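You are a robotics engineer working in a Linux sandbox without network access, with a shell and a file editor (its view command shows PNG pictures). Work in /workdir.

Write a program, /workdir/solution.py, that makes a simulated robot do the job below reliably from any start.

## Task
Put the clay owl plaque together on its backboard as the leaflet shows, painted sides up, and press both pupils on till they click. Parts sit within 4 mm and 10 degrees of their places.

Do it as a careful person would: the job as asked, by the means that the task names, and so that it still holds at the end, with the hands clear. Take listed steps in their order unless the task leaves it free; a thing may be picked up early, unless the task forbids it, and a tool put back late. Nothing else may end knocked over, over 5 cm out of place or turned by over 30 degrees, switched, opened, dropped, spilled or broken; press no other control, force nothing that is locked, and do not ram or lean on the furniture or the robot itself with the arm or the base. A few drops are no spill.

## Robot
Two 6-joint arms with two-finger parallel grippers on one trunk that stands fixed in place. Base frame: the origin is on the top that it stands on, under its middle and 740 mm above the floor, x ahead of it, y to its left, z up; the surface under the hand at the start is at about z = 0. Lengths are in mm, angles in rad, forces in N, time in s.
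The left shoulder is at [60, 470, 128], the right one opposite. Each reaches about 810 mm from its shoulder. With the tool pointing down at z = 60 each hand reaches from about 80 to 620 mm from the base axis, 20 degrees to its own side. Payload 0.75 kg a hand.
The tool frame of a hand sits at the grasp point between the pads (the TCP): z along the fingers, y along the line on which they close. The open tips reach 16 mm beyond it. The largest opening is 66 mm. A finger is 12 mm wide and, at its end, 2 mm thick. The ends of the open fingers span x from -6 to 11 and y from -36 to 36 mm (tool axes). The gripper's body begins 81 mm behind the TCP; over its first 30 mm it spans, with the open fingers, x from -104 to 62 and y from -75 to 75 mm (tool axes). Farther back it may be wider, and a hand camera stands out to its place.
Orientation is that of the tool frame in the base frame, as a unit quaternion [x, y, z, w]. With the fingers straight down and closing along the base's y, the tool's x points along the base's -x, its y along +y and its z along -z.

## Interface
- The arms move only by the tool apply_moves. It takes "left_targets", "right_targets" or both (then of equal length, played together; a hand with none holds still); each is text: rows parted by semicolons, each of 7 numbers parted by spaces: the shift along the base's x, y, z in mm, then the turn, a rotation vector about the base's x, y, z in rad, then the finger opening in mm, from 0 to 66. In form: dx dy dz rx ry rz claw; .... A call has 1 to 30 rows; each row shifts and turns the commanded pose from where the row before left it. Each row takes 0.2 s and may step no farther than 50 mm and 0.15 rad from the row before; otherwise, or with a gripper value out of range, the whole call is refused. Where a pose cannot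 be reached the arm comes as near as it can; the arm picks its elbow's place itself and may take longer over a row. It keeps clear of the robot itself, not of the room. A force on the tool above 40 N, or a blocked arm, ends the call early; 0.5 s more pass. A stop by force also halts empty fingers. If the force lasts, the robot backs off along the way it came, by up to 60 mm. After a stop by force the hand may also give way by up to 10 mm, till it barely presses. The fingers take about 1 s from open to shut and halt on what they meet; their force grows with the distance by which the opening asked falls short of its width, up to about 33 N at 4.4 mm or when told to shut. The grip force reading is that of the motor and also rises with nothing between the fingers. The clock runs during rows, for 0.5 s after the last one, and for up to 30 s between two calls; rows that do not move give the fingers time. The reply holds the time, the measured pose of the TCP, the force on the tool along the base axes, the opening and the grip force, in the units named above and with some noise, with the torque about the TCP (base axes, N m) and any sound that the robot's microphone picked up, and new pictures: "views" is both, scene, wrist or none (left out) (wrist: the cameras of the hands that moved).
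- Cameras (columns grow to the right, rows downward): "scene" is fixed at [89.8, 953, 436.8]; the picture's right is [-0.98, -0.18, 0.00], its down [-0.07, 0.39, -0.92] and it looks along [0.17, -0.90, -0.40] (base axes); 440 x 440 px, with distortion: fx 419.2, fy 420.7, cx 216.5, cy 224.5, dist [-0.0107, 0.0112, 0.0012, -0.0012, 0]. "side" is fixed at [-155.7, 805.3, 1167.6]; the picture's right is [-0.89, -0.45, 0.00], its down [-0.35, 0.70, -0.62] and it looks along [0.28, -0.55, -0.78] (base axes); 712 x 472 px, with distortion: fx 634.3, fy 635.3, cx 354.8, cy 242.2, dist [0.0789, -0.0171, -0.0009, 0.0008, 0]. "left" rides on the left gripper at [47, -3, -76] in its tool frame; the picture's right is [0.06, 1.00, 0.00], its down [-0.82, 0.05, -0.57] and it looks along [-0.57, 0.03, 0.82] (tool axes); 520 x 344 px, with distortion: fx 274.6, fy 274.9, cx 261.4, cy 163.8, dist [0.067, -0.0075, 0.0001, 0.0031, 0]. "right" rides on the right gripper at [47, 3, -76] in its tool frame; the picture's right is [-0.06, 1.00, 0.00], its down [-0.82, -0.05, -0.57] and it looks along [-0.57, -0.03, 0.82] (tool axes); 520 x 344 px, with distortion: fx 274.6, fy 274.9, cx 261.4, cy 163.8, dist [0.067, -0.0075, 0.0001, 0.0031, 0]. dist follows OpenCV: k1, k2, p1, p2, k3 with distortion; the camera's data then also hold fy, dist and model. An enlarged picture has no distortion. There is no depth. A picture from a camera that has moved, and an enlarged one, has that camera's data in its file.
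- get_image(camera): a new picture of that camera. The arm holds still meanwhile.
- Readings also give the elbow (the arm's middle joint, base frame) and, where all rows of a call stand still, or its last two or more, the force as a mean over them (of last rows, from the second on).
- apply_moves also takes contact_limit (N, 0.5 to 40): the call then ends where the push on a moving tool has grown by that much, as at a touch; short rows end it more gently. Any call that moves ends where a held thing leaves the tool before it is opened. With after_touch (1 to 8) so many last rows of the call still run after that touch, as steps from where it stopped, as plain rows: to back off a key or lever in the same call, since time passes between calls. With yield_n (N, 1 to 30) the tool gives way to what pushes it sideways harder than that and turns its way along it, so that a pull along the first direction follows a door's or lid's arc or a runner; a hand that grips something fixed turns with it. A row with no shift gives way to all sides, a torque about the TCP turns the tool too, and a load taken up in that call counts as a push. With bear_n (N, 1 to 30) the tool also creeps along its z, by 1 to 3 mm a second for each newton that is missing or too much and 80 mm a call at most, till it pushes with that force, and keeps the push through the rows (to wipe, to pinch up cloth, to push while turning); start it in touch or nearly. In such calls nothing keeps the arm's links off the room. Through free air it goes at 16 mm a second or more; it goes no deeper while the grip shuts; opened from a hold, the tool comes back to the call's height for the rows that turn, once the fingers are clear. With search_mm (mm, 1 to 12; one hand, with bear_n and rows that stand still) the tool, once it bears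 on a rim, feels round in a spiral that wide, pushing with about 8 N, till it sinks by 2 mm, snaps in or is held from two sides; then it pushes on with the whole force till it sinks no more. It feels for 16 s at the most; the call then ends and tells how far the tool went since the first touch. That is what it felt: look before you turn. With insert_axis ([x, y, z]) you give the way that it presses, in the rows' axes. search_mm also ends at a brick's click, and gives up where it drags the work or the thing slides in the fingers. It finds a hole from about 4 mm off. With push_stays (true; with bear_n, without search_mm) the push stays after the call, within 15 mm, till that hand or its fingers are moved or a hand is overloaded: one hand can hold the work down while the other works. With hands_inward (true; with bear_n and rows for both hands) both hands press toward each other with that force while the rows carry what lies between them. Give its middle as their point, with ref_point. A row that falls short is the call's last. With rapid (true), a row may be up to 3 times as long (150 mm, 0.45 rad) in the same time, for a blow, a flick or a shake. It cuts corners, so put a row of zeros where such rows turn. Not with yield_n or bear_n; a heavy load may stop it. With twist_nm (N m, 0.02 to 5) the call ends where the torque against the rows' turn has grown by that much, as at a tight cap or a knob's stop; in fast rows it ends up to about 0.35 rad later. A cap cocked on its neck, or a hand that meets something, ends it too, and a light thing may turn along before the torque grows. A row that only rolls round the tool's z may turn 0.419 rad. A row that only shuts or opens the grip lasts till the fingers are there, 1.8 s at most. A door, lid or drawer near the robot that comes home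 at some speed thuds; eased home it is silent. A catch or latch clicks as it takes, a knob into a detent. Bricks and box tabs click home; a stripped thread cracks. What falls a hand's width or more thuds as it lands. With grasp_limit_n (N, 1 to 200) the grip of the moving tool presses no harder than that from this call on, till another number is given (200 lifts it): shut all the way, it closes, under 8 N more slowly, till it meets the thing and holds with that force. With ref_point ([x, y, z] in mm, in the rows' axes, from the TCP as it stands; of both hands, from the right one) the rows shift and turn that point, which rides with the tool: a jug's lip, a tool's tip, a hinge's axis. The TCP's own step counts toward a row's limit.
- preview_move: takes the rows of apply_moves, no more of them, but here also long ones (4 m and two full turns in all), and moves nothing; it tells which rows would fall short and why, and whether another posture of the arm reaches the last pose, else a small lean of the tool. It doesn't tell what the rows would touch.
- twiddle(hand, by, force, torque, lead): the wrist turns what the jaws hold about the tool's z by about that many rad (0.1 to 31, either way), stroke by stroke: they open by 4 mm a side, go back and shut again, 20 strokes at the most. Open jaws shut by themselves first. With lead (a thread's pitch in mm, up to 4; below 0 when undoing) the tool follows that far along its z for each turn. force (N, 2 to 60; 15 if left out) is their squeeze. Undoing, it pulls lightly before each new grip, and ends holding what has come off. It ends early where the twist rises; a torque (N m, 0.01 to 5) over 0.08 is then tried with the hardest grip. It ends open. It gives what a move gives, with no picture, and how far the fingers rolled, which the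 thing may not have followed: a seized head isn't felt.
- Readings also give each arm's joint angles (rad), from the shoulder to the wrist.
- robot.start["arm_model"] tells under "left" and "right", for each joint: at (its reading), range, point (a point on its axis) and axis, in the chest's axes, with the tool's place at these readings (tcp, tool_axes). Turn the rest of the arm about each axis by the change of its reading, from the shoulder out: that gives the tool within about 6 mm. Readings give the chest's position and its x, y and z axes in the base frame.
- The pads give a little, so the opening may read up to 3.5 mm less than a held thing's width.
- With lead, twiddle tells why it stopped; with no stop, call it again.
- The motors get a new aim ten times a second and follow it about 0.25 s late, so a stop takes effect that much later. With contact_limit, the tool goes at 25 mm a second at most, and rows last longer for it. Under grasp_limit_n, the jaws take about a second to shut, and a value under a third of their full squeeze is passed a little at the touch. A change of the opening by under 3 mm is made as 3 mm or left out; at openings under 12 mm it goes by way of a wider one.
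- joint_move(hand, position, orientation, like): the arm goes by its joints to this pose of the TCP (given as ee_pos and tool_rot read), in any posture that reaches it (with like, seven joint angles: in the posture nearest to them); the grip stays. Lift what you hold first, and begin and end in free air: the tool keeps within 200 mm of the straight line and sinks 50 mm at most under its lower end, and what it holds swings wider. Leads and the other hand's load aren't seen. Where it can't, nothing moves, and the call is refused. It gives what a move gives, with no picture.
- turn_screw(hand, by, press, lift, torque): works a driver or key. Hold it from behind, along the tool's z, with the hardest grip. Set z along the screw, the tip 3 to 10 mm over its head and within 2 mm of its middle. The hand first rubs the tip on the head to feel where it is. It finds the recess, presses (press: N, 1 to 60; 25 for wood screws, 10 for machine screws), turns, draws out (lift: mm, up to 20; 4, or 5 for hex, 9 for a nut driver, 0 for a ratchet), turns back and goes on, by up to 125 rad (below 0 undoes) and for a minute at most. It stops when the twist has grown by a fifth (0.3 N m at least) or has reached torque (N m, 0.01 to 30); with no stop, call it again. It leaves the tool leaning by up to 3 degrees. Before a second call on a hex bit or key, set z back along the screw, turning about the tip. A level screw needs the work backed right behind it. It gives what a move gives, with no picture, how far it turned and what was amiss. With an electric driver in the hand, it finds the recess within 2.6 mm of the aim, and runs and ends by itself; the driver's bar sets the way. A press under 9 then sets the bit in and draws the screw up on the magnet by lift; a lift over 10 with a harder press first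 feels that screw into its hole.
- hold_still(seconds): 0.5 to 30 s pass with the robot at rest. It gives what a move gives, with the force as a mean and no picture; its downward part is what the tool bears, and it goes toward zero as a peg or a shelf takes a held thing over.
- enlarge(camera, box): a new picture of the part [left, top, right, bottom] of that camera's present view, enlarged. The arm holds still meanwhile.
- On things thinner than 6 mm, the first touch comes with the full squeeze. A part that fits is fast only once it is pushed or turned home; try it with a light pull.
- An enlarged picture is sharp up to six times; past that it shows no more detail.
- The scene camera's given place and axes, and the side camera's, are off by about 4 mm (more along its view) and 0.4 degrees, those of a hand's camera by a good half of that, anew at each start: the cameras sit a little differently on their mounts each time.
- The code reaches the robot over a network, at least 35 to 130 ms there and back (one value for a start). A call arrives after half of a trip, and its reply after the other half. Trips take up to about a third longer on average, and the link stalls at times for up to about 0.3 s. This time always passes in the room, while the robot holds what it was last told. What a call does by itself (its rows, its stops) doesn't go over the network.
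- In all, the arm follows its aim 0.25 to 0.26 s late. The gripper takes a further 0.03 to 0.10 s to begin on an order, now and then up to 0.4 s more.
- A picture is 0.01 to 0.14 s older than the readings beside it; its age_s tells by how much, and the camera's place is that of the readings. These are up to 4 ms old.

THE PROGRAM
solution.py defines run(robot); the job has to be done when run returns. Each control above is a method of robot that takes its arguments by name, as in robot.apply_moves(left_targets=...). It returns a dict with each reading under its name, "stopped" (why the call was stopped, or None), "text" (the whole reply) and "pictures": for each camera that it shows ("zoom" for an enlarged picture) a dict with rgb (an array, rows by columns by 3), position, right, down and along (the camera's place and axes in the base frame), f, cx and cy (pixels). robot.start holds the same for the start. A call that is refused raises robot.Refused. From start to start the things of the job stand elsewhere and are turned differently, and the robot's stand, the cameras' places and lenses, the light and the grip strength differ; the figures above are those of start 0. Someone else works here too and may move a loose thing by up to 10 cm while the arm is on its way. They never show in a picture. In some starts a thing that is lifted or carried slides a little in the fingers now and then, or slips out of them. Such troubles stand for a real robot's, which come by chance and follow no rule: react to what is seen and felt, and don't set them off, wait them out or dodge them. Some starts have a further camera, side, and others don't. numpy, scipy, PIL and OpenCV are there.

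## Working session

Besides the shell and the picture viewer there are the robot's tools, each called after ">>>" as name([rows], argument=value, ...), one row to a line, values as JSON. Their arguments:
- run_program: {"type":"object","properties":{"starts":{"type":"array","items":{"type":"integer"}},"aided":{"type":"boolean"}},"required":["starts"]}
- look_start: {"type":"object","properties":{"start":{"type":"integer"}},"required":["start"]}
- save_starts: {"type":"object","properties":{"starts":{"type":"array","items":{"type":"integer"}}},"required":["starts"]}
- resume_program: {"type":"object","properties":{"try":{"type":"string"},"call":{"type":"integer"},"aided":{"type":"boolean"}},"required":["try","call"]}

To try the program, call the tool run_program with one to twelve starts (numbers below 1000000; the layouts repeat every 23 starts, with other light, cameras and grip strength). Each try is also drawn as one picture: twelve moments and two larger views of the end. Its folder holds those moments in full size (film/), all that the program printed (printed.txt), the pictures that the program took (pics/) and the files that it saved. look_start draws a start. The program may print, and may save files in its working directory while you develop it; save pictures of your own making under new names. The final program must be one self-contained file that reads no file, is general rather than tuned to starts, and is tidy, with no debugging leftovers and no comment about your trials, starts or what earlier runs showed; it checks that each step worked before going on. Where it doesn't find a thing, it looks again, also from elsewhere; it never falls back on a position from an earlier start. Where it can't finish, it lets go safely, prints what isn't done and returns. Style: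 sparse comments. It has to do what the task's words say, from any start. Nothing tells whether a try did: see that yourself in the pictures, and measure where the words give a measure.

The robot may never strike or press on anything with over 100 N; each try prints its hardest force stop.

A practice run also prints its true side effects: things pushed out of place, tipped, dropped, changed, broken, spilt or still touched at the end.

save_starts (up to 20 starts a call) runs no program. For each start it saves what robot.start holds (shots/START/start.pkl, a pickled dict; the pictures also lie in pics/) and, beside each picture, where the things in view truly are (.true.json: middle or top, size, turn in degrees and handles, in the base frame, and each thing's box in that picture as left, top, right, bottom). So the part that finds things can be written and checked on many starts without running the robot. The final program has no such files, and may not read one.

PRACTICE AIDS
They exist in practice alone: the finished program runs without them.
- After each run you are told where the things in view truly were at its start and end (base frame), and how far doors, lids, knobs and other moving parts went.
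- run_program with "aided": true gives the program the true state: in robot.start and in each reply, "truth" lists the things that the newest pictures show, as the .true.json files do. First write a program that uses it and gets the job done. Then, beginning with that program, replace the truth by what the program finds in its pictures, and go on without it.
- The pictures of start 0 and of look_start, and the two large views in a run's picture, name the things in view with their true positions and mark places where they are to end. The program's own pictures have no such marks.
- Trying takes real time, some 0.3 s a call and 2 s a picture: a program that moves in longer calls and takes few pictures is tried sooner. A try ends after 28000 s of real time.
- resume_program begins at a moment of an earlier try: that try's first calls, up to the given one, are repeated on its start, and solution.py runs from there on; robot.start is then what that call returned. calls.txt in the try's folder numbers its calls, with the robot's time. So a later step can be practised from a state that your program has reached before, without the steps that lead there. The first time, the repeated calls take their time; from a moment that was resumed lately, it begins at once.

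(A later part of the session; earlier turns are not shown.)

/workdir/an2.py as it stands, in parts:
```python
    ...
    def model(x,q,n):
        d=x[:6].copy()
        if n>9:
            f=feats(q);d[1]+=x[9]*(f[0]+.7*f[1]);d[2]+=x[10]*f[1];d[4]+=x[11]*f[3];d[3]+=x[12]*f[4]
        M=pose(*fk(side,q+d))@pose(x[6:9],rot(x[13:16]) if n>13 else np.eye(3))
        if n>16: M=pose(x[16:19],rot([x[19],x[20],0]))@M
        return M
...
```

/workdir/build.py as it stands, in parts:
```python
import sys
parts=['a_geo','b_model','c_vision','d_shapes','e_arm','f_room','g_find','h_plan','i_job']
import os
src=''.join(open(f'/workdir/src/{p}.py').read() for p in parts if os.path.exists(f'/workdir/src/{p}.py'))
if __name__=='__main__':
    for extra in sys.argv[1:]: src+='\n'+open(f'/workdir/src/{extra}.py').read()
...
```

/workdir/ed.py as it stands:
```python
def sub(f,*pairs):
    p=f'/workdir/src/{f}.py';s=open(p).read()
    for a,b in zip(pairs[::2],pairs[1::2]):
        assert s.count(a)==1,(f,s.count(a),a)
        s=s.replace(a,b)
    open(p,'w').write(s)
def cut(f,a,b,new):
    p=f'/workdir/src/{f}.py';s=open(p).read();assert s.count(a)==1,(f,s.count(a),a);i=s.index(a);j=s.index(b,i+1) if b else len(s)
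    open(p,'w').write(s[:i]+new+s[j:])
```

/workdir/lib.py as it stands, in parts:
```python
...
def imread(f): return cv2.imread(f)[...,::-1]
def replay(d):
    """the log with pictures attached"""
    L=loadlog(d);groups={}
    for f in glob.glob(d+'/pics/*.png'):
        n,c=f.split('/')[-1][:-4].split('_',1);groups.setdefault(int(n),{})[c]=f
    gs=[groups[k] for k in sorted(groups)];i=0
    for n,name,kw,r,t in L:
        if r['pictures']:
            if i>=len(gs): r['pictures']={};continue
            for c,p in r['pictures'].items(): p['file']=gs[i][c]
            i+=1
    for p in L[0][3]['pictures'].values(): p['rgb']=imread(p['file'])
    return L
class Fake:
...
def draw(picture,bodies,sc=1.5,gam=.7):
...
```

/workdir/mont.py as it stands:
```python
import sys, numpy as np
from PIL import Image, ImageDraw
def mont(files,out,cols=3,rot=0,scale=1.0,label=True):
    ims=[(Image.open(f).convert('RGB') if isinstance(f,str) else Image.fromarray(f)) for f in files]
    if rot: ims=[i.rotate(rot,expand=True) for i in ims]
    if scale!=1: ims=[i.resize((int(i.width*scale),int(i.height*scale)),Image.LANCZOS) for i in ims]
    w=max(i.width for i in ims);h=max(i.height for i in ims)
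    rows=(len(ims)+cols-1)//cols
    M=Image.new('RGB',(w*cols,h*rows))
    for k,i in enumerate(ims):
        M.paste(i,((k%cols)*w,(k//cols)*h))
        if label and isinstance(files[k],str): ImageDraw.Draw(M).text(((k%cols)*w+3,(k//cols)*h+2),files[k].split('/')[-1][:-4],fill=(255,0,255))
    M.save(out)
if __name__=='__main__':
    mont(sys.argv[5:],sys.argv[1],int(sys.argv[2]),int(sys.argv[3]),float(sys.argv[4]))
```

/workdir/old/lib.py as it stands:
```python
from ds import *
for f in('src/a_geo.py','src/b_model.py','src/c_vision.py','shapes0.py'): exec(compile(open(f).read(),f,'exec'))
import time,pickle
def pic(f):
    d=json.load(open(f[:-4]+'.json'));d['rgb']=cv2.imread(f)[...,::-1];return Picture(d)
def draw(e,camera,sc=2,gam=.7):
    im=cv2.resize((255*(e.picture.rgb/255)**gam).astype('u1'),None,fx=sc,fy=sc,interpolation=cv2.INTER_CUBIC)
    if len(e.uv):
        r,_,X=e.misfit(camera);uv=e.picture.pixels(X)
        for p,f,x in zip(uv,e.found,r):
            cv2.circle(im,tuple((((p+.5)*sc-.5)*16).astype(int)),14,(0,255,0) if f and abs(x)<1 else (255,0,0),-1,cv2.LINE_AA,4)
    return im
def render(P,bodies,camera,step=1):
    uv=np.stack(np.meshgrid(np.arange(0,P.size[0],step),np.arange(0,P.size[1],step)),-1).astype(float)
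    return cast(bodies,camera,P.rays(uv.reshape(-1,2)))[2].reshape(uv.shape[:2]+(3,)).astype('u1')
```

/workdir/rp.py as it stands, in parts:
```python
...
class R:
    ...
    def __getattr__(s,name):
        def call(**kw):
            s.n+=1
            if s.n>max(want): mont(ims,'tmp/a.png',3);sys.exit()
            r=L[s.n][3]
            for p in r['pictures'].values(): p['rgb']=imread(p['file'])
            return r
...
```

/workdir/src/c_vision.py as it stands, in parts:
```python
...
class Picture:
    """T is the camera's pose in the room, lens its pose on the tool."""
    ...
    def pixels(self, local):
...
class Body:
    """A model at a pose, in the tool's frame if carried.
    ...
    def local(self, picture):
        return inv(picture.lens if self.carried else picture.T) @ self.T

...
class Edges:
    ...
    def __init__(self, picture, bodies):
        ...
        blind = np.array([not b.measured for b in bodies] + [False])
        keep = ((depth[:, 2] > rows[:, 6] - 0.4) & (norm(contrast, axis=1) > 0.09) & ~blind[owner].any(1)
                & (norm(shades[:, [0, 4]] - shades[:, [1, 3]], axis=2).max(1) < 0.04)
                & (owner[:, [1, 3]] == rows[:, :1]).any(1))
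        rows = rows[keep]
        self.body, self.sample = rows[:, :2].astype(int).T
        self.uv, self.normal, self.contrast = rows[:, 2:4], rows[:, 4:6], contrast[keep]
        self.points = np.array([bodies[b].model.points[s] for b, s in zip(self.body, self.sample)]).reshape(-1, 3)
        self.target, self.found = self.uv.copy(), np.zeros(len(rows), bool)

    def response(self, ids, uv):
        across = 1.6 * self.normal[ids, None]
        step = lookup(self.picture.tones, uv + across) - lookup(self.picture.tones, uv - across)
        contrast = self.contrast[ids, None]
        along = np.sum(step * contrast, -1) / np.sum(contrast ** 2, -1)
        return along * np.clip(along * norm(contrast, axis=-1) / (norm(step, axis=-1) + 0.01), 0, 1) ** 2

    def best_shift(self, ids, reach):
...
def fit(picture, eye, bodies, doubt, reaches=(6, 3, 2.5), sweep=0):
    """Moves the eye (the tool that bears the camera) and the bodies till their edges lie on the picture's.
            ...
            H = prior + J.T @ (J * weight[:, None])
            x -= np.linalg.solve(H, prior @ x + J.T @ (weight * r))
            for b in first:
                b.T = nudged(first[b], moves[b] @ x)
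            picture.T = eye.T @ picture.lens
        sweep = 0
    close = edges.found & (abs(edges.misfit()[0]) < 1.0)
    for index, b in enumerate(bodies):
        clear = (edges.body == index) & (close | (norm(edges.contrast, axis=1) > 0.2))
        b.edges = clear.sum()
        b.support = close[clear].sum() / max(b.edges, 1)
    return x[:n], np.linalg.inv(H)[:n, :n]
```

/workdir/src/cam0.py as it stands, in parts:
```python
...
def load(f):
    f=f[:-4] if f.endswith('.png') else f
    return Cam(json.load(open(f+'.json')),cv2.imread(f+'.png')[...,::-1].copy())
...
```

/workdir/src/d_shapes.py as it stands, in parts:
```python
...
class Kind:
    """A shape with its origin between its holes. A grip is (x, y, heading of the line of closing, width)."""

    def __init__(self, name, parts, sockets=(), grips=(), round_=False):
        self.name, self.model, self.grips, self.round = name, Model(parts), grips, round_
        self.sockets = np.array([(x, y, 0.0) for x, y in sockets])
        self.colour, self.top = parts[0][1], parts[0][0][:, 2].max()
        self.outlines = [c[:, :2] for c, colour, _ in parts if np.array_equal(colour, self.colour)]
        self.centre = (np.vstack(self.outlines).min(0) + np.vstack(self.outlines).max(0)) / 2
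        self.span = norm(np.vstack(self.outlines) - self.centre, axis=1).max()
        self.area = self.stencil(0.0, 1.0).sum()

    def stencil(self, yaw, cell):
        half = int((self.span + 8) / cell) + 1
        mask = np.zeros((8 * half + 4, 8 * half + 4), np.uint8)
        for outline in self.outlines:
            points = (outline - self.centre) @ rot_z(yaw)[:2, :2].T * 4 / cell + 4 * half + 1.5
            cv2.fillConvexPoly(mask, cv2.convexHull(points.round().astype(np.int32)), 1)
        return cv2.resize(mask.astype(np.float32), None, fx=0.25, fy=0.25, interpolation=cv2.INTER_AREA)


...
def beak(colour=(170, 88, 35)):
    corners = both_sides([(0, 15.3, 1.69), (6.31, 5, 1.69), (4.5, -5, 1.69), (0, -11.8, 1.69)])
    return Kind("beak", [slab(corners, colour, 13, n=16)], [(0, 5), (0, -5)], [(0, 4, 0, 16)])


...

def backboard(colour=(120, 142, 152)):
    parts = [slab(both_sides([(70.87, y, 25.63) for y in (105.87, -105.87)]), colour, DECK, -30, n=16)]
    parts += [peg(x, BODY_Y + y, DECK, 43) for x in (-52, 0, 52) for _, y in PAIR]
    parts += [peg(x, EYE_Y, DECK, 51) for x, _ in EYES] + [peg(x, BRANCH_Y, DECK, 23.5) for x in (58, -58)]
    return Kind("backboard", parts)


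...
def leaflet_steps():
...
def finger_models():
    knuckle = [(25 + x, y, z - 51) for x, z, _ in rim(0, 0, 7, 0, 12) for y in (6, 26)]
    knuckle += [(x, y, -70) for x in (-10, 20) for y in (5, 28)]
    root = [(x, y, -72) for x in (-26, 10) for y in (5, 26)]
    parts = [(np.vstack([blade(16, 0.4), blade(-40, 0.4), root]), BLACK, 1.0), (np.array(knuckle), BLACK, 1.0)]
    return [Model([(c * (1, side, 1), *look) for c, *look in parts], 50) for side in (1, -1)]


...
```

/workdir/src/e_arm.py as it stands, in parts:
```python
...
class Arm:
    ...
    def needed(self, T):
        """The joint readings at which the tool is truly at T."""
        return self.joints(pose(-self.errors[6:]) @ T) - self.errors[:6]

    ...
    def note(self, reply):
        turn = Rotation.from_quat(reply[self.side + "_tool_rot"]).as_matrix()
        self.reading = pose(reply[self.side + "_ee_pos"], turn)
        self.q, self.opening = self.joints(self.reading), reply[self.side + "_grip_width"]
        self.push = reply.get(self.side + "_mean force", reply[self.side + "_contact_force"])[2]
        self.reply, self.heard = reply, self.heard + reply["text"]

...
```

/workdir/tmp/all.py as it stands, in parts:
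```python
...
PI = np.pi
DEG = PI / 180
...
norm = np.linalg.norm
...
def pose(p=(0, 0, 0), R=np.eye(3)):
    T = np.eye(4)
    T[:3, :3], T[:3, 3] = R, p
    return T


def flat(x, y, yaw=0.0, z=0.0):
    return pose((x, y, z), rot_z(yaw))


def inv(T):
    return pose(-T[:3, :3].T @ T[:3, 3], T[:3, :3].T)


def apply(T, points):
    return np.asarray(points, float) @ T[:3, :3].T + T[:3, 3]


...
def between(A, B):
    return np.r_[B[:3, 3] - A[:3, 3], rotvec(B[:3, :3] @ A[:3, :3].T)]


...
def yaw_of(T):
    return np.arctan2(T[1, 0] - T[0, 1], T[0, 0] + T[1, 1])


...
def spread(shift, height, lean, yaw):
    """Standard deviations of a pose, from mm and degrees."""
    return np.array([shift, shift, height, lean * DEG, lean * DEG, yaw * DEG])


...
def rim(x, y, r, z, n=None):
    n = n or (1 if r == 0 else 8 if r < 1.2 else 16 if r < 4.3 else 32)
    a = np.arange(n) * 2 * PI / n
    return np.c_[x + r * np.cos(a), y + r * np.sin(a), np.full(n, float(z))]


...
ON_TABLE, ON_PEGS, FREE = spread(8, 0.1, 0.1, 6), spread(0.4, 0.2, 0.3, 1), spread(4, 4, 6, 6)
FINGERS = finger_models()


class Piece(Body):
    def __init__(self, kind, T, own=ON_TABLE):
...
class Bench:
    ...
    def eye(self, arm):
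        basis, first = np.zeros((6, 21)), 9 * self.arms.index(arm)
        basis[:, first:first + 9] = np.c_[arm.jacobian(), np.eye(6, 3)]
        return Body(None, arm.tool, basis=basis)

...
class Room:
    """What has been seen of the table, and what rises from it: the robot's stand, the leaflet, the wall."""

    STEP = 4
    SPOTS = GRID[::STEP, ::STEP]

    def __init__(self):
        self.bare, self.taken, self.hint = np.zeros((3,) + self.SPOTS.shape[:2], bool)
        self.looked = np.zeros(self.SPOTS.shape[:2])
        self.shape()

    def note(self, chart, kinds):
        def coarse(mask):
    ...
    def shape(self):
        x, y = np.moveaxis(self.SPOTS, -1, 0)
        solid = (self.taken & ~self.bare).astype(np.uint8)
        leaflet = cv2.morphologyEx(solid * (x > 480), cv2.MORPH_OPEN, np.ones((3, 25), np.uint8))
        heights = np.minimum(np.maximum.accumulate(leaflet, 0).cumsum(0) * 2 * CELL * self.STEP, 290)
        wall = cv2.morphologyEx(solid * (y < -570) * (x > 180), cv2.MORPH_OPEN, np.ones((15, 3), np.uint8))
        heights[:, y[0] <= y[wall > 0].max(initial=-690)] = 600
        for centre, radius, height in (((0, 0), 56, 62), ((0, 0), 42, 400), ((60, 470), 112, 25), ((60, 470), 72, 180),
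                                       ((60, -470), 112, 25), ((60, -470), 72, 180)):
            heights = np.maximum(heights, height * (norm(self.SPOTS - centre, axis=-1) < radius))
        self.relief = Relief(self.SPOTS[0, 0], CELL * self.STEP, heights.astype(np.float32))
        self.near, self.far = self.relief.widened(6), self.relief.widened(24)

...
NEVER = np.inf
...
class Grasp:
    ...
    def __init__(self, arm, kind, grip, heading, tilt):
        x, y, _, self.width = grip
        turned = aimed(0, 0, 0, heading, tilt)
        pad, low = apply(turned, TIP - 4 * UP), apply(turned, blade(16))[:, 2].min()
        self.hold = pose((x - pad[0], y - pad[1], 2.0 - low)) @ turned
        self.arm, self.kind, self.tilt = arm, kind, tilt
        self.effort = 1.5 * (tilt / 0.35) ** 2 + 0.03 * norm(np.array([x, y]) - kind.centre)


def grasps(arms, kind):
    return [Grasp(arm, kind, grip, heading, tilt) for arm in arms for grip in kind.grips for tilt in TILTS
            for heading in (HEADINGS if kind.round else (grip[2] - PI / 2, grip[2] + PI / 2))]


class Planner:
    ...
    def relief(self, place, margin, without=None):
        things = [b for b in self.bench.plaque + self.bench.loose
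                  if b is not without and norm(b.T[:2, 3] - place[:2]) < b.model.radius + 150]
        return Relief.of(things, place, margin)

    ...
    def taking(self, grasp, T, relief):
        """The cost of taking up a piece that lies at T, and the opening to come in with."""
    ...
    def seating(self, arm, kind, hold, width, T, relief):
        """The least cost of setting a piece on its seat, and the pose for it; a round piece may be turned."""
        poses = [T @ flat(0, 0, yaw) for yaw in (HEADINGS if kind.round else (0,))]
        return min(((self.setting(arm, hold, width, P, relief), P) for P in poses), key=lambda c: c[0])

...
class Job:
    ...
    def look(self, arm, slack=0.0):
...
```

```bash
cd /workdir && cat > lk.py <<'EOF'
# lk.py RUN name scale calls... : crops round a piece in logged looks, current models
from lib import *
def looks(d):
    out={}
    with open(d+'/looks.pkl','rb') as f:
        while True:
            try: x=pickle.load(f);out[x[0]]=x
            except Exception: break
    return out
KINDS={s.kind.name:s.kind for st in leaflet_steps() for s in st};KINDS['backboard']=backboard()
def scene(L,look,after=True):
    n,side,lens,T,before,state,a,tt=look[:8]
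    r=L[n][3];d=dict(r['pictures'][side]);d['rgb']=imread(d['file']);p=Picture(d);p.lens,p.T=lens,T
    bodies=[];held=False
    for name,P,own,w,e,s in (state if after else before[0]):
        b=Piece(KINDS[name],P,own);b.carried=w=='held';b.where=w;b.edges,b.support=e,s;held|=b.carried;bodies.append(b)
    half=(r[side+'_grip_width']+1.5*held)/2
    return p,bodies,[Body(m,pose((0,s*half,0)),carried=True,measured=False) for m,s in zip(FINGERS,(1,-1))]
def crop(p,bodies,b,sc,W=420,H=330,plain=False):
    uv=p.pixels(apply(b.local(p),b.model.middle))
    im=draw(p,[] if plain else bodies,sc);im=np.pad(im,((H,H),(W,W),(0,0)));x,y=(np.clip(uv,0,p.size)*sc).astype(int)+(W//2,H//2)
    return im[y:y+H,x:x+W].copy()
if __name__=='__main__':
    d=sys.argv[1];L=replay(d);K=looks(d);ims=[];sc=float(sys.argv[3])
    for n in sys.argv[4:]:
        p,bs,f=scene(L,K[int(n)]);c=[b for b in bs if b.kind.name.startswith(sys.argv[2])]
        b=min(c,key=lambda b:norm(b.local(p)[:3,3]))
        ims+=[crop(p,bs+f,b,sc,plain=True),crop(p,bs+f,b,sc)]
    mont(ims,'tmp/a.png',4)
EOF
python3 lk.py runs/013_start1 foot 3 303 306 308 318 320 322 2>&1 | tail -3; python3 -c "
from lk import *
print(list(looks('runs/013_start1'))[-8:])"
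```

```text
[291, 299, 303, 306, 308, 318, 320, 322]
```

View /workdir/tmp/a.png

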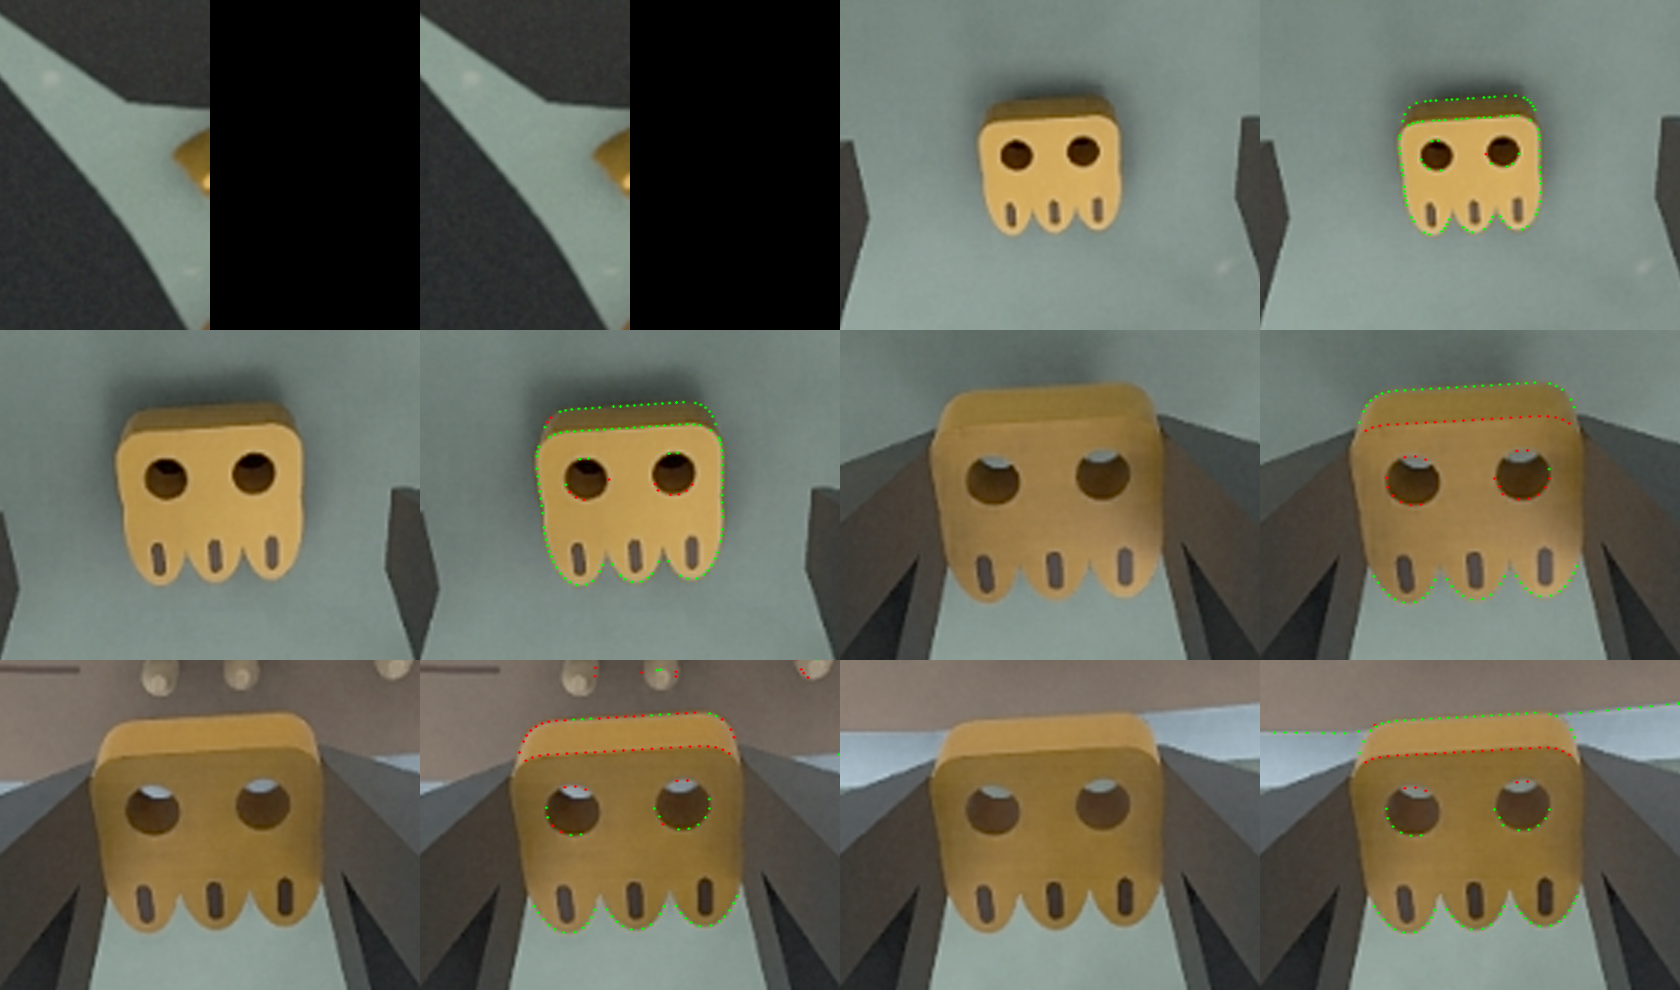

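```bash
cd /workdir && python3 - <<'EOF'
from ed import *
sub('c_vision',
"""        self.target, self.found = self.uv.copy(), np.zeros(len(rows), bool)
""","""        self.target, self.found = self.uv.copy(), np.zeros(len(rows), bool)
        self.shadowed = ~fixed[self.body]  # in the hand's shadow either side may be the brighter
        self.strong = norm(self.contrast * (1 - np.outer(self.shadowed, (0.5, 0, 0))), axis=1) > 0.2
""",
"""        return along * np.clip(along * norm(contrast, axis=-1) / (norm(step, axis=-1) + 0.01), 0, 1) ** 2
""","""        size = norm(step, axis=-1)
        along *= np.clip(along * norm(contrast, axis=-1) / (size + 0.01), 0, 1) ** 2
        return np.maximum(along, self.shadowed[ids, None] * 0.5 * np.tanh(size / 0.15))
""",
"(close | (norm(edges.contrast, axis=1) > 0.2))","(close | edges.strong)")
EOF
cat > t6.py <<'EOF'
# refits the held piece in logged looks
from lk import *
for d in sys.argv[2:]:
    L=replay(d);K=looks(d);ims=[]
    for n,look in K.items():
        if not any(s[3]=='held' and s[0].startswith(sys.argv[1].strip('*')) for s in look[5]): continue
        p,bs,f=scene(L,look);b=[b for b in bs if b.carried][0];T0=b.T;s0=b.support,b.edges
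        for o in bs: o.own=None
        b.own=spread(2,2,3,3);fit(p,Body(None,p.T@inv(p.lens)),bs+f,np.eye(1),(5,3,2.5),8)
        print(n,b.kind.name,'%.2f %d -> %.2f %d'%(*s0,b.support,b.edges),between(T0,b.T)*[1,1,1,57,57,57]);ims.append(crop(p,bs+f,b,3.5))
    mont(ims[:8],'tmp/a.png',4)
EOF
python3 t6.py '*' runs/013_start1; python3 t6.py foot runs/013_start2
```

```text
52 long left wing 1.00 180 -> 1.00 179 [-0.  0.  0. -0. -0.  0.]
54 long left wing 0.88 182 -> 0.99 178 [ 0.1 -0.   0.   0.  -0.1  0. ]
56 long left wing 0.88 171 -> 0.98 171 [ 0.1  0.   0.  -0.  -0.   0. ]
66 long left wing 1.00 160 -> 1.00 160 [-0. -0. -0.  0.  0. -0.]
84 long right wing 0.98 177 -> 0.99 178 [ 0.  0.  0. -0.  0. -0.]
86 long right wing 0.87 176 -> 0.99 177 [ 0.1  0.   0.  -0.  -0.  -0. ]
88 long right wing 0.90 173 -> 0.97 172 [ 0.   0.   0.  -0.1 -0.  -0. ]
100 long right wing 0.98 161 -> 1.00 162 [ 0.1 -0.   0.  -0.  -0.1 -0. ]
121 long breast piece 1.00 179 -> 1.00 179 [-0. -0.  0. -0.  0.  0.]
123 long breast piece 0.99 178 -> 0.99 177 [-0.  0.  0.  0.  0. -0.]
125 long breast piece 0.99 178 -> 1.00 178 [ 0.  0. -0.  0.  0. -0.]
133 long breast piece 0.98 143 -> 0.99 143 [ 0.  0. -0.  0. -0. -0.]
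150 branch 0.75 236 -> 0.93 247 [-0.3 -0.   0.   0.4  0.2 -0. ]
152 branch 0.73 229 -> 0.93 257 [-0.1 -0.  -0.   0.4  0.1 -0. ]
155 branch 0.76 225 -> 0.92 255 [-0.2 -0.1 -0.   0.6  0.1 -0. ]
163 branch 0.73 229 -> 0.89 259 [-0.1 -0.  -0.   0.3  0.1 -0. ]
181 head 0.97 157 -> 0.99 157 [ 0. -0. -0.  0. -0.  0.]
183 head 0.88 154 -> 0.98 152 [ 0.1 -0.   0.   0.  -0.1 -0. ]
185 head 0.91 149 -> 0.97 149 [ 0.  0.  0.  0. -0. -0.]
201 head 0.92 147 -> 0.99 146 [ 0.1  0.   0.   0.  -0.1  0. ]
219 medium left wing 0.89 175 -> 0.98 159 [ 0. -0. -0.  0.  0. -0.]
222 medium left wing 0.85 172 -> 0.99 160 [ 0. -0. -0.  0. -0.  0.]
224 medium left wing 0.83 175 -> 1.00 162 [ 0.  0. -0.  0.  0.  0.]
234 medium left wing 0.73 98 -> 0.91 86 [ 0.   0.  -0.1 -0.1  0.1 -0. ]
253 medium right wing 0.98 158 -> 1.00 155 [ 0.  0. -0. -0.  0.  0.]
255 medium right wing 0.88 157 -> 1.00 151 [ 0.  0. -0. -0. -0. -0.]
257 medium right wing 0.91 159 -> 1.00 156 [ 0.  0.  0.  0. -0. -0.]
267 medium right wing 0.97 110 -> 0.99 108 [ 0.  0. -0.  0.  0.  0.]
286 medium breast piece 0.98 200 -> 0.98 200 [ 0. -0. -0.  0.  0. -0.]
289 medium breast piece 0.99 178 -> 1.00 180 [ 0. -0.  0.  0.  0.  0.]
291 medium breast piece 0.98 164 -> 1.00 191 [ 0. -0. -0.  0.  0.  0.]
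299 medium breast piece 0.99 103 -> 1.00 123 [ 0.  -0.  -0.   0.1  0.  -0. ]
318 foot 0.59 102 -> 0.98 96 [ 0.1 -0.  -0.1 -0.1  0.7 -0.1]
320 foot 0.49 103 -> 0.99 103 [ 0.1 -0.  -0.1  0.1  0.4  0. ]
322 foot 0.71 101 -> 1.00 101 [-0.  -0.   0.   0.1 -0.4 -0. ]
336 foot 0.64 107 -> 0.99 84 [ 0.   0.  -0.1  0.3  0.2  0.2]
339 foot 0.61 104 -> 0.98 107 [ 0.1 -0.  -0.1 -0.1 -0.1 -0.2]
342 foot 0.43 107 -> 0.98 107 [ 0.1 -0.  -0.3  0.1 -0.1 -0.1]
344 foot 0.66 105 -> 0.99 107 [ 0.1 -0.  -0.1 -0.2 -0.2 -0.2]
```

View /workdir/tmp/a.png

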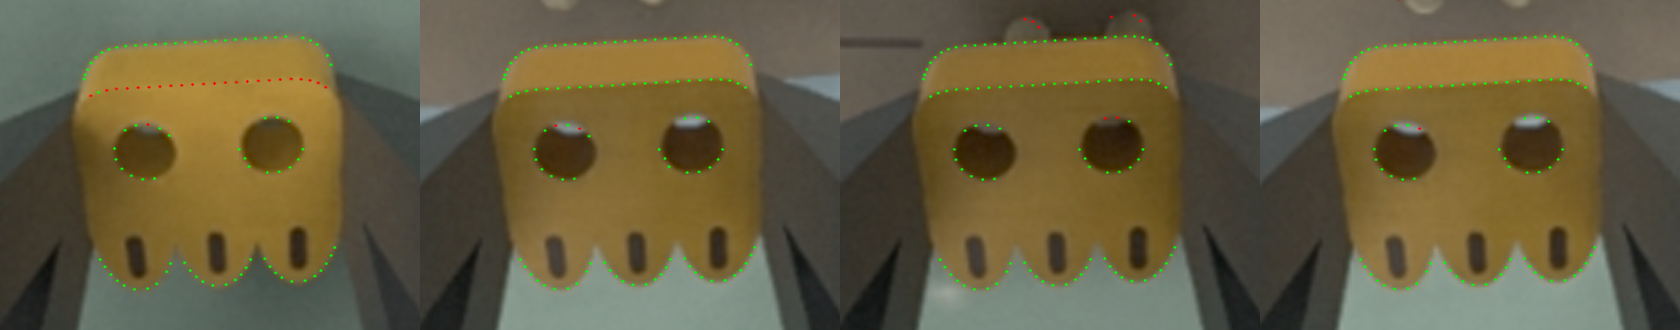

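```bash
cd /workdir && cat t5.py; python3 - <<'EOF'
from lk import *
for d in ('runs/013_start1','runs/013_start2'):
    K=looks(d);row=[]
    for n,look in K.items():
        h=[s for s in look[5] if s[3]=='held']
        if h:
            pl=[s for s in look[5] if s[3] in('board','mounted')]
            e=sum(s[4] for s in pl);row.append('%d %s %d/%.2f b%d'%(n,h[0][0][:8],e,sum(s[4]*s[5] for s in pl)/max(e,1),pl[0][4]))
    print(' | '.join(row))
EOF
```

```text
from lib import *
# plans from the true layouts
for n in range(12):
    st=pickle.load(open(f'shots/{n}/start.pkl','rb'));J=Job(Fake(st));B=J.bench
    kinds={s.kind.name:s.kind for s in J.seats};kinds['backboard']=J.backboard;th={}
    for f in glob.glob(f'shots/{n}/pics/*.true.json'):
        for o in json.load(open(f))['things']: th[tuple(o['centre'])]=o
    for o in th.values():
        k=kinds[o['name'].replace('owl ','').replace('clay ','').replace('plaque ','')]
        p=Piece(k,flat(*o['centre'][:2],o['yaw']*DEG)@flat(*-k.model.middle[:2]))
        if k is J.backboard: B.board=p
        else: B.loose.append(p)
    J.room.bare[:]=True;out=[];t0=time.time()
    for s in J.seats:
        ps=[p for p in B.loose if p.kind is s.kind]
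        T=J.seat_pose(s)
        if ps:
            r=J.planner.choose(ps[0],T);B.loose.remove(ps[0])
            if r:
                g=r[0];rel=J.planner.relief(T[:3,3],.8);c,P=J.planner.seating(g.arm,g.kind,g.hold,g.width,T,rel)
                out.append(f"{g.arm.side[0]}{g.tilt/DEG:.0f}"+('R' if r[2] is not None else f'/{J.planner.drop(g.hold,g.width,P,rel):.0f}'))
            else: out.append('NONE:'+s.kind.name)
        s.piece=Piece(s.kind,T);B.mounted.append(s.piece)
    print(n,*out,round(time.time()-t0))
52 long lef 0/0.00 b0 | 54 long lef 187/1.00 b187 | 56 long lef 220/1.00 b220 | 66 long lef 305/0.98 b305 | 84 long rig 42/0.83 b42 | 86 long rig 252/0.98 b134 | 88 long rig 291/0.98 b181 | 100 long rig 315/0.97 b293 | 121 long bre 101/0.97 b101 | 123 long bre 279/1.00 b191 | 125 long bre 290/1.00 b202 | 133 long bre 395/0.93 b221 | 150 branch 0/0.00 b0 | 152 branch 88/0.94 b60 | 155 branch 223/0.94 b47 | 163 branch 209/0.98 b49 | 181 head 0/0.00 b0 | 183 head 276/0.92 b89 | 185 head 242/0.96 b101 | 201 head 259/0.92 b206 | 219 medium l 0/0.00 b0 | 222 medium l 367/0.95 b123 | 224 medium l 387/0.91 b115 | 234 medium l 543/0.86 b135 | 253 medium r 39/0.87 b34 | 255 medium r 335/0.96 b172 | 257 medium r 346/0.93 b173 | 267 medium r 339/0.94 b180 | 286 medium b 0/0.00 b0 | 289 medium b 550/0.97 b223 | 291 medium b 577/0.96 b207 | 299 medium b 589/0.93 b146 | 318 foot 0/0.00 b0 | 320 foot 426/0.85 b89 | 322 foot 437/0.90 b109
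55 long lef 0/0.00 b0 | 58 long lef 171/1.00 b171 | 60 long lef 181/1.00 b181 | 71 long lef 302/1.00 b302 | 90 long rig 74/0.86 b74 | 92 long rig 345/0.98 b190 | 94 long rig 347/0.98 b210 | 106 long rig 352/0.95 b314 | 125 long bre 0/0.00 b0 | 127 long bre 372/0.96 b246 | 129 long bre 448/0.95 b317 | 141 long bre 383/0.91 b152 | 160 branch 172/0.97 b94 | 162 branch 203/0.96 b48 | 165 branch 206/0.87 b52 | 172 branch 182/0.94 b47 | 190 head 0/0.00 b0 | 192 head 179/0.96 b127 | 194 head 186/0.96 b143 | 205 head 288/0.91 b224 | 224 medium l 0/0.00 b0 | 226 medium l 322/0.93 b182 | 228 medium l 303/0.92 b169 | 235 medium l 339/0.88 b169 | 253 medium r 79/1.00 b55 | 255 medium r 425/0.94 b119 | 257 medium r 528/0.90 b113 | 264 medium r 574/0.85 b139 | 281 medium b 4/0.00 b4 | 283 medium b 132/0.95 b81 | 304 medium b 19/0.00 b19 | 306 medium b 444/0.97 b244 | 308 medium b 439/0.96 b239 | 315 medium b 435/0.91 b175 | 336 foot 0/0.00 b0 | 339 foot 466/0.85 b108 | 342 foot 428/0.79 b76 | 344 foot 464/0.82 b103
```

```bash
cd /workdir && cat > t7.py <<'EOF'
from lib import *
src=open('t5.py').read().replace('range(12)','[7]').replace("else: out.append('NONE:'+s.kind.name)","""else:
                pl=J.planner;p=ps[0];print(p.place,yaw_of(p.T)/DEG,[(q.kind.name,q.place) for q in B.loose])
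                here,there=pl.relief(p.place,2,p),pl.relief(T[:3,3],.8)
                for g in grasps(B.arms,p.kind): print(g.arm.side,round(g.tilt/DEG),pl.taking(g,p.T,here),pl.seating(g.arm,g.kind,g.hold,g.width,T,there)[0],g.arm.needed(p.T@g.hold).round(2).tolist())""")
exec(src)
EOF
python3 t7.py
```

```text
[ 97. -23.] 2.0 [('eye ring', array([ 281., -384.])), ('eye ring', array([ 205., -432.]))]
left 0 (inf, 66.0) inf [-1.5, 0.61, 1.37, 0.0, 1.16, 0.04]
left 0 (inf, 66.0) inf [-1.5, 0.59, 1.42, 0.0, 1.13, -3.1]
left 10 (inf, 66.0) inf [-1.49, 0.5, 1.57, -0.01, 0.89, 0.05]
left 10 (inf, 66.0) inf [-1.5, 0.71, 1.2, 0.01, 1.41, -3.11]
left -10 (inf, 66.0) inf [-1.5, 0.75, 1.14, 0.01, 1.43, 0.04]
left -10 (inf, 66.0) inf [-1.49, 0.48, 1.62, -0.01, 0.87, -3.09]
left 20 (inf, 66.0) inf [-1.49, 0.42, 1.75, -0.03, 0.62, 0.07]
left 20 (inf, 66.0) inf [-1.5, 0.87, 0.93, 0.01, 1.69, -3.11]
left -20 (inf, 66.0) 1.42824511896666 [-1.5, 0.92, 0.85, 0.01, 1.72, 0.03]
left -20 (inf, 66.0) inf [-1.49, 0.4, 1.79, -0.03, 0.6, -3.07]
left 30 (inf, 66.0) inf [-1.49, 0.36, 1.92, -0.08, 0.34, 0.11]
left 30 (inf, 66.0) 0.7118790095963279 [-1.5, 1.1, 0.53, 0.02, 2.04, -3.1]
left -30 (inf, 66.0) 0.5302910871181676 [-1.5, 1.21, 0.32, 0.02, 2.13, 0.04]
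left -30 (inf, 66.0) inf [-1.48, 0.35, 1.95, -0.08, 0.32, -3.02]
right 0 (inf, 66.0) 0.0 [1.49, 0.46, 1.64, 0.0, 1.04, 3.02]
right 0 (inf, 66.0) 0.0 [1.49, 0.49, 1.6, 0.0, 1.06, -0.12]
right 10 (inf, 66.0) 0.0 [1.5, 0.57, 1.45, -0.02, 1.29, 3.04]
right 10 (inf, 66.0) 0.0 [1.48, 0.39, 1.77, 0.03, 0.81, -0.14]
right -10 (inf, 66.0) 0.0 [1.48, 0.37, 1.81, 0.03, 0.79, 2.99]
right -10 (inf, 66.0) 0.0 [1.5, 0.6, 1.4, -0.02, 1.31, -0.1]
right 20 (inf, 66.0) 0.046519812979956 [1.5, 0.7, 1.24, -0.03, 1.54, 3.05]
right 20 (inf, 66.0) 0.0 [1.47, 0.31, 1.94, 0.09, 0.55, -0.21]
right -20 (inf, 66.0) 0.0 [1.46, 0.3, 1.97, 0.1, 0.53, 2.93]
right -20 (inf, 66.0) 0.2561954288054713 [1.51, 0.74, 1.19, -0.03, 1.56, -0.09]
right 30 (inf, 66.0) 1.0174360769184998 [1.51, 0.85, 1.01, -0.05, 1.8, 3.05]
right 30 (inf, 66.0) 0.0 [1.45, 0.26, 2.08, 0.27, 0.29, -0.39]
right -30 (inf, 66.0) 0.0 [1.45, 0.25, 2.12, 0.3, 0.27, 2.72]
right -30 (inf, 66.0) 1.285432023911121 [1.51, 0.89, 0.95, -0.05, 1.82, -0.09]
7 l0/0 r-30/0 l-10/8 l0/2 l-10/8 l0/0 r0/0 l-10/8 r0/0 l0/0 r0/0 r0/0 r0/0 r-10/0 1
```

```bash
cd /workdir && ls shots/7/pics; python3 - <<'EOF'
from lib import *
ims=[]
for f in sorted(glob.glob('shots/7/pics/*.png')):
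    if 'scene' in f or 'side' in f:
        d=json.load(open(f[:-4]+'.json'));d['rgb']=imread(f);p=Picture(d);im=cv2.resize(d['rgb'],None,fx=1.8,fy=1.8,interpolation=cv2.INTER_CUBIC)
        for r,z in((56,0),(56,62),(42,130),(42,250),(42,400)):
            for u in p.pixels(apply(inv(p.T),rim(0,0,r,z,32))): cv2.circle(im,tuple((u*1.8).astype(int)),1,(255,0,0),-1)
        ims.append(im)
mont(ims,'tmp/a.png',2)
EOF
```

```text
000_left.json
000_left.png
000_left.true.json
000_right.json
000_right.png
000_right.true.json
000_scene.json
000_scene.png
000_scene.true.json
000_side.json
000_side.png
000_side.true.json
```

View /workdir/tmp/a.png

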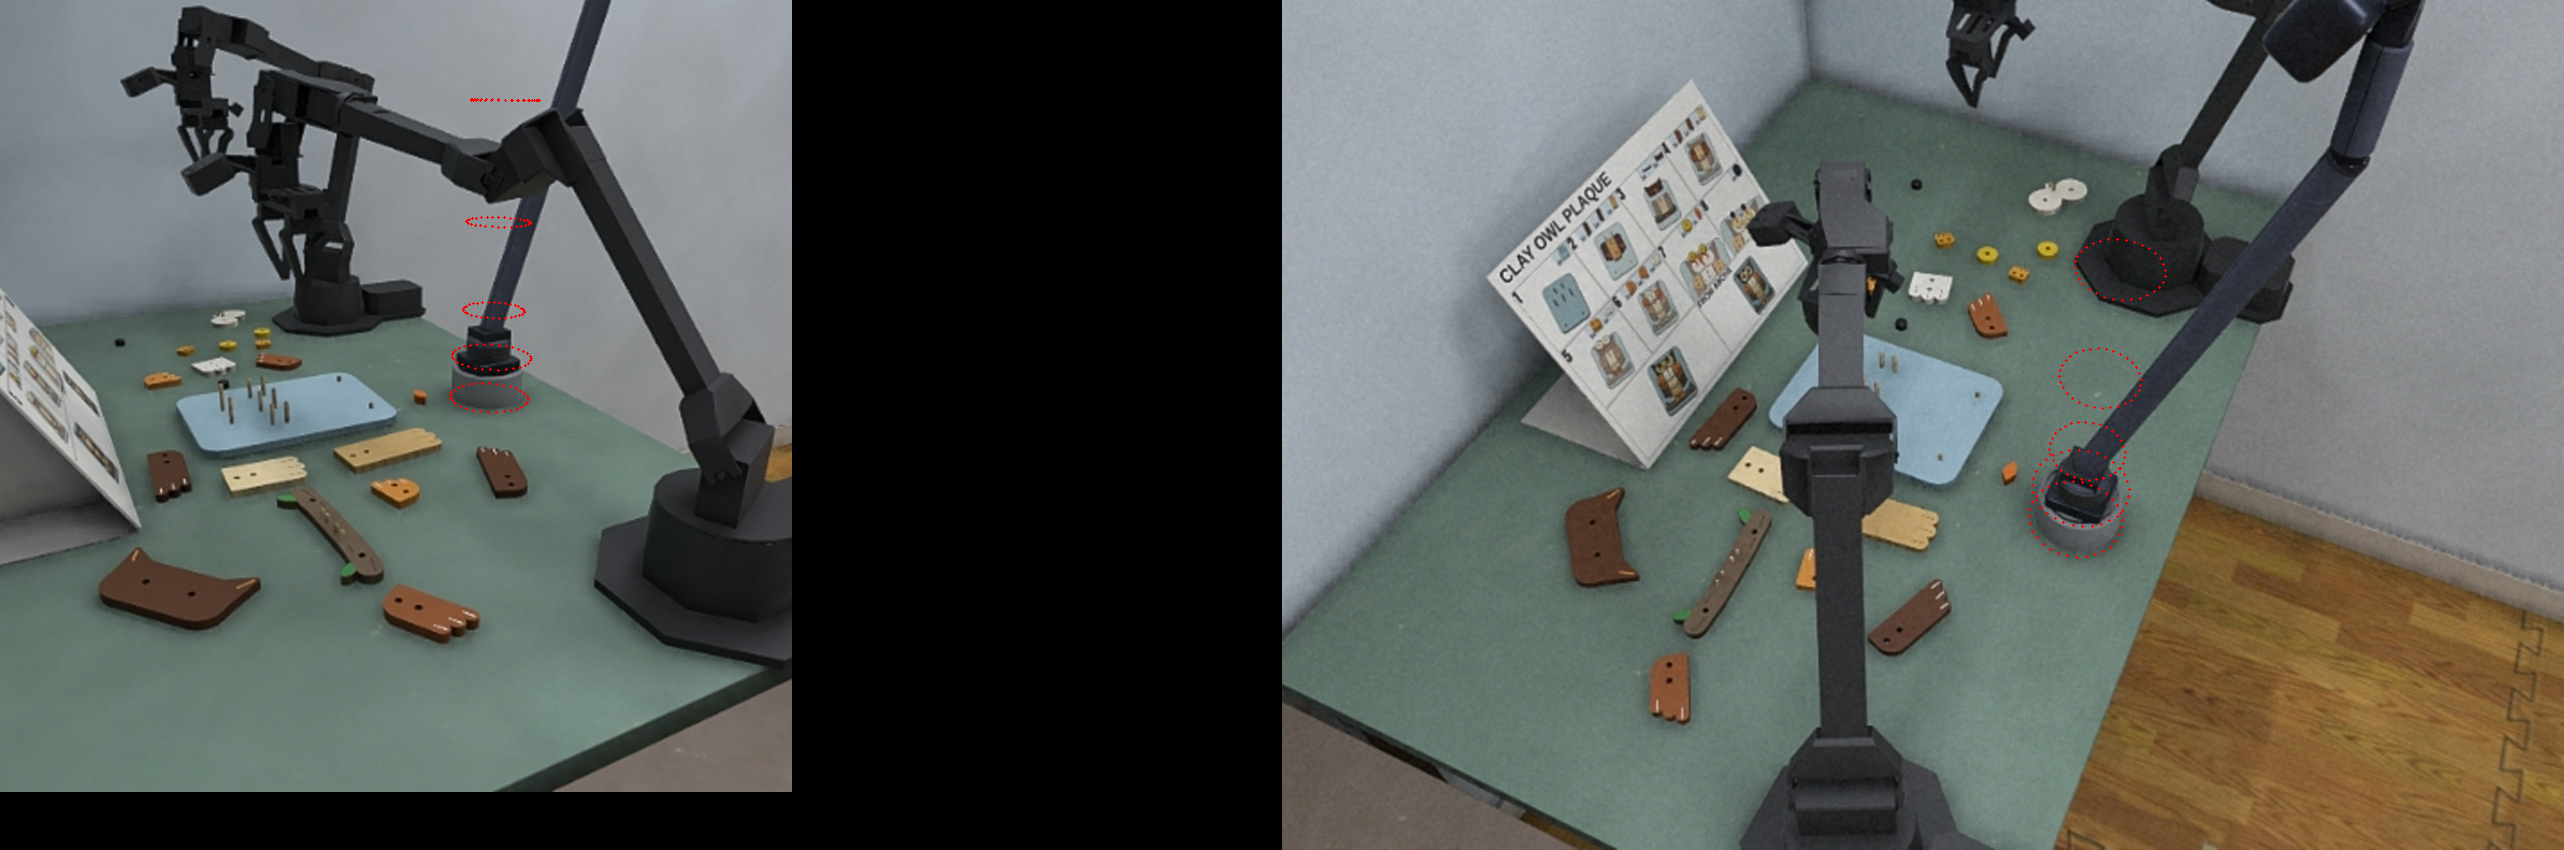

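```bash
cd /workdir && python3 - <<'EOF'
from ed import *
sub('g_find',"""        for centre, radius, height in (((0, 0), 56, 62), ((0, 0), 42, 400), ((60, 470), 112, 25), ((60, 470), 72, 180),
                                       ((60, -470), 112, 25), ((60, -470), 72, 180)):
""","""        for centre, radius, height in STAND:
""",
"""    STEP = 4
""","""    STEP = 4
""")
sub('f_room',"FINGERS = finger_models()\n","""FINGERS = finger_models()
STAND = [((0, 0), 54, 62), ((0, 0), 36, 110), ((-10, 0), 26, 400)]
STAND += [((60, y), radius, height) for y in (470, -470) for radius, height in ((112, 25), (72, 180))]
""")
sub('d_shapes',"[(0, 4, 0, 16)])","[(0, 4, 0, 16), (0, 1.75, PI / 2, 30.5, 15)])",
"A grip is (x, y, heading of the line of closing, width).","A grip is (x, y, line of closing, width[, extra cost]).")
sub('h_plan',"x, y, _, self.width = grip","x, y, _, self.width, *extra = grip",
"0.03 * norm(np.array([x, y]) - kind.centre)","0.03 * norm(np.array([x, y]) - kind.centre) + sum(extra)")
EOF
python3 t5.py | tail -6
cat > t8.py <<'EOF'
from lib import *
# where do the pieces lie, relative to the stand; and which random poses can't be taken
st=pickle.load(open(f'shots/0/start.pkl','rb'));J=Job(Fake(st));B=J.bench
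kinds={s.kind.name:s.kind for s in J.seats};P=[]
for n in range(12):
    th={}
    for f in glob.glob(f'shots/{n}/pics/*.true.json'):
        for o in json.load(open(f))['things']: th[tuple(o['centre'])]=o
    P+=[(o['name'],np.array(o['centre'][:2])) for o in th.values() if 'board' not in o['name']]
print(sorted((round(norm(c)),n[-10:]) for n,c in P)[:8]);print(sorted((round(norm(abs(c)-(60,470))),n[-10:]) for n,c in P)[:8])
print(sorted((round(min(norm(c-(60,470)),norm(c-(60,-470)))),n[-10:],c.round().tolist()) for n,c in P)[-5:])
rng=np.random.default_rng(0)
for name,k in kinds.items():
    if 'right' in name: continue
    G=grasps(B.arms,k);bad=[]
    for i in range(60):
        c=P[rng.integers(len(P))][1] if i<30 else (lambda a,r:r*np.array([np.cos(a),np.sin(a)]))(rng.uniform(-1.2,1.2),rng.uniform(85,110)+k.span*.6)
        T=flat(*c,rng.uniform(0,7))@flat(*-k.centre)
        if not any(J.planner.taking(g,T,None)[0]<NEVER for g in G): bad.append(c.round().astype(int).tolist())
    print(name,len(bad),bad[:6])
EOF
python3 t8.py
```

```text
6 l0/0 r0/0 l0/8 l0/2 l0/8 l0/0 r0/0 l0/8 r10R l0/0 r0/0 r-10/0 l-10/0 r-10/0 r20/0 1
7 l0/0 r-30/0 l-10/8 l0/2 l-10/8 l0/0 r0/0 l-10/8 r0/0 l0/0 r0/0 r0/0 r-20/8 r0/0 r-10/0 1
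8 l10/0 r0/0 l-20/8 l10/2 l-20/8 l10/0 r0/0 l-20/8 r0/0 l-10/0 r0/0 r0/0 r0/0 r0/0 r10/0 1
9 l0/0 r0/0 l0/8 l0/2 l0/8 l0/0 r0/0 l0/8 r20/0 l0/0 r10/0 r-10/0 l0/0 r20/0 l20/0 1
10 l20/0 r0/0 l-10/8 l0/3 l-10/8 l0/0 r0/0 l-10/8 r10/0 l10/0 r0/0 r0/0 r-10/0 r10/0 r-10/0 1
11 l0/0 r0/0 l-10/8 l10/2 l-20/8 l0/0 r0/0 l-10/8 r0/0 l0/0 r0/0 r0/0 r0/0 r0/0 r0/0 1
[(99, ' left wing'), (100, ' left wing'), (100, 'owl beak'), (111, 'owl beak'), (133, 'owl beak'), (137, 'eye ring'), (146, 'owl beak'), (158, 'owl beak')]
[(150, 'eye ring'), (150, 'right wing'), (151, ' left wing'), (157, 'right wing'), (160, ' left wing'), (162, ' left wing'), (162, ' left wing'), (171, 'eye ring')]
[(556, 'owl beak', [518.0, -154.0]), (569, 'owl head', [573.0, 225.0]), (578, 'owl face', [634.0, -401.0]), (578, 'right wing', [461.0, 54.0]), (585, 'owl face', [565.0, -175.0])]
long left wing 0 []
long breast piece 0 []
branch 0 []
head 0 []
medium left wing 0 []
medium breast piece 0 []
foot 1 [[56, 84]]
face 0 []
short left wing 0 []
short breast piece 0 []
beak 0 []
eye ring 0 []
pupil 0 []
```

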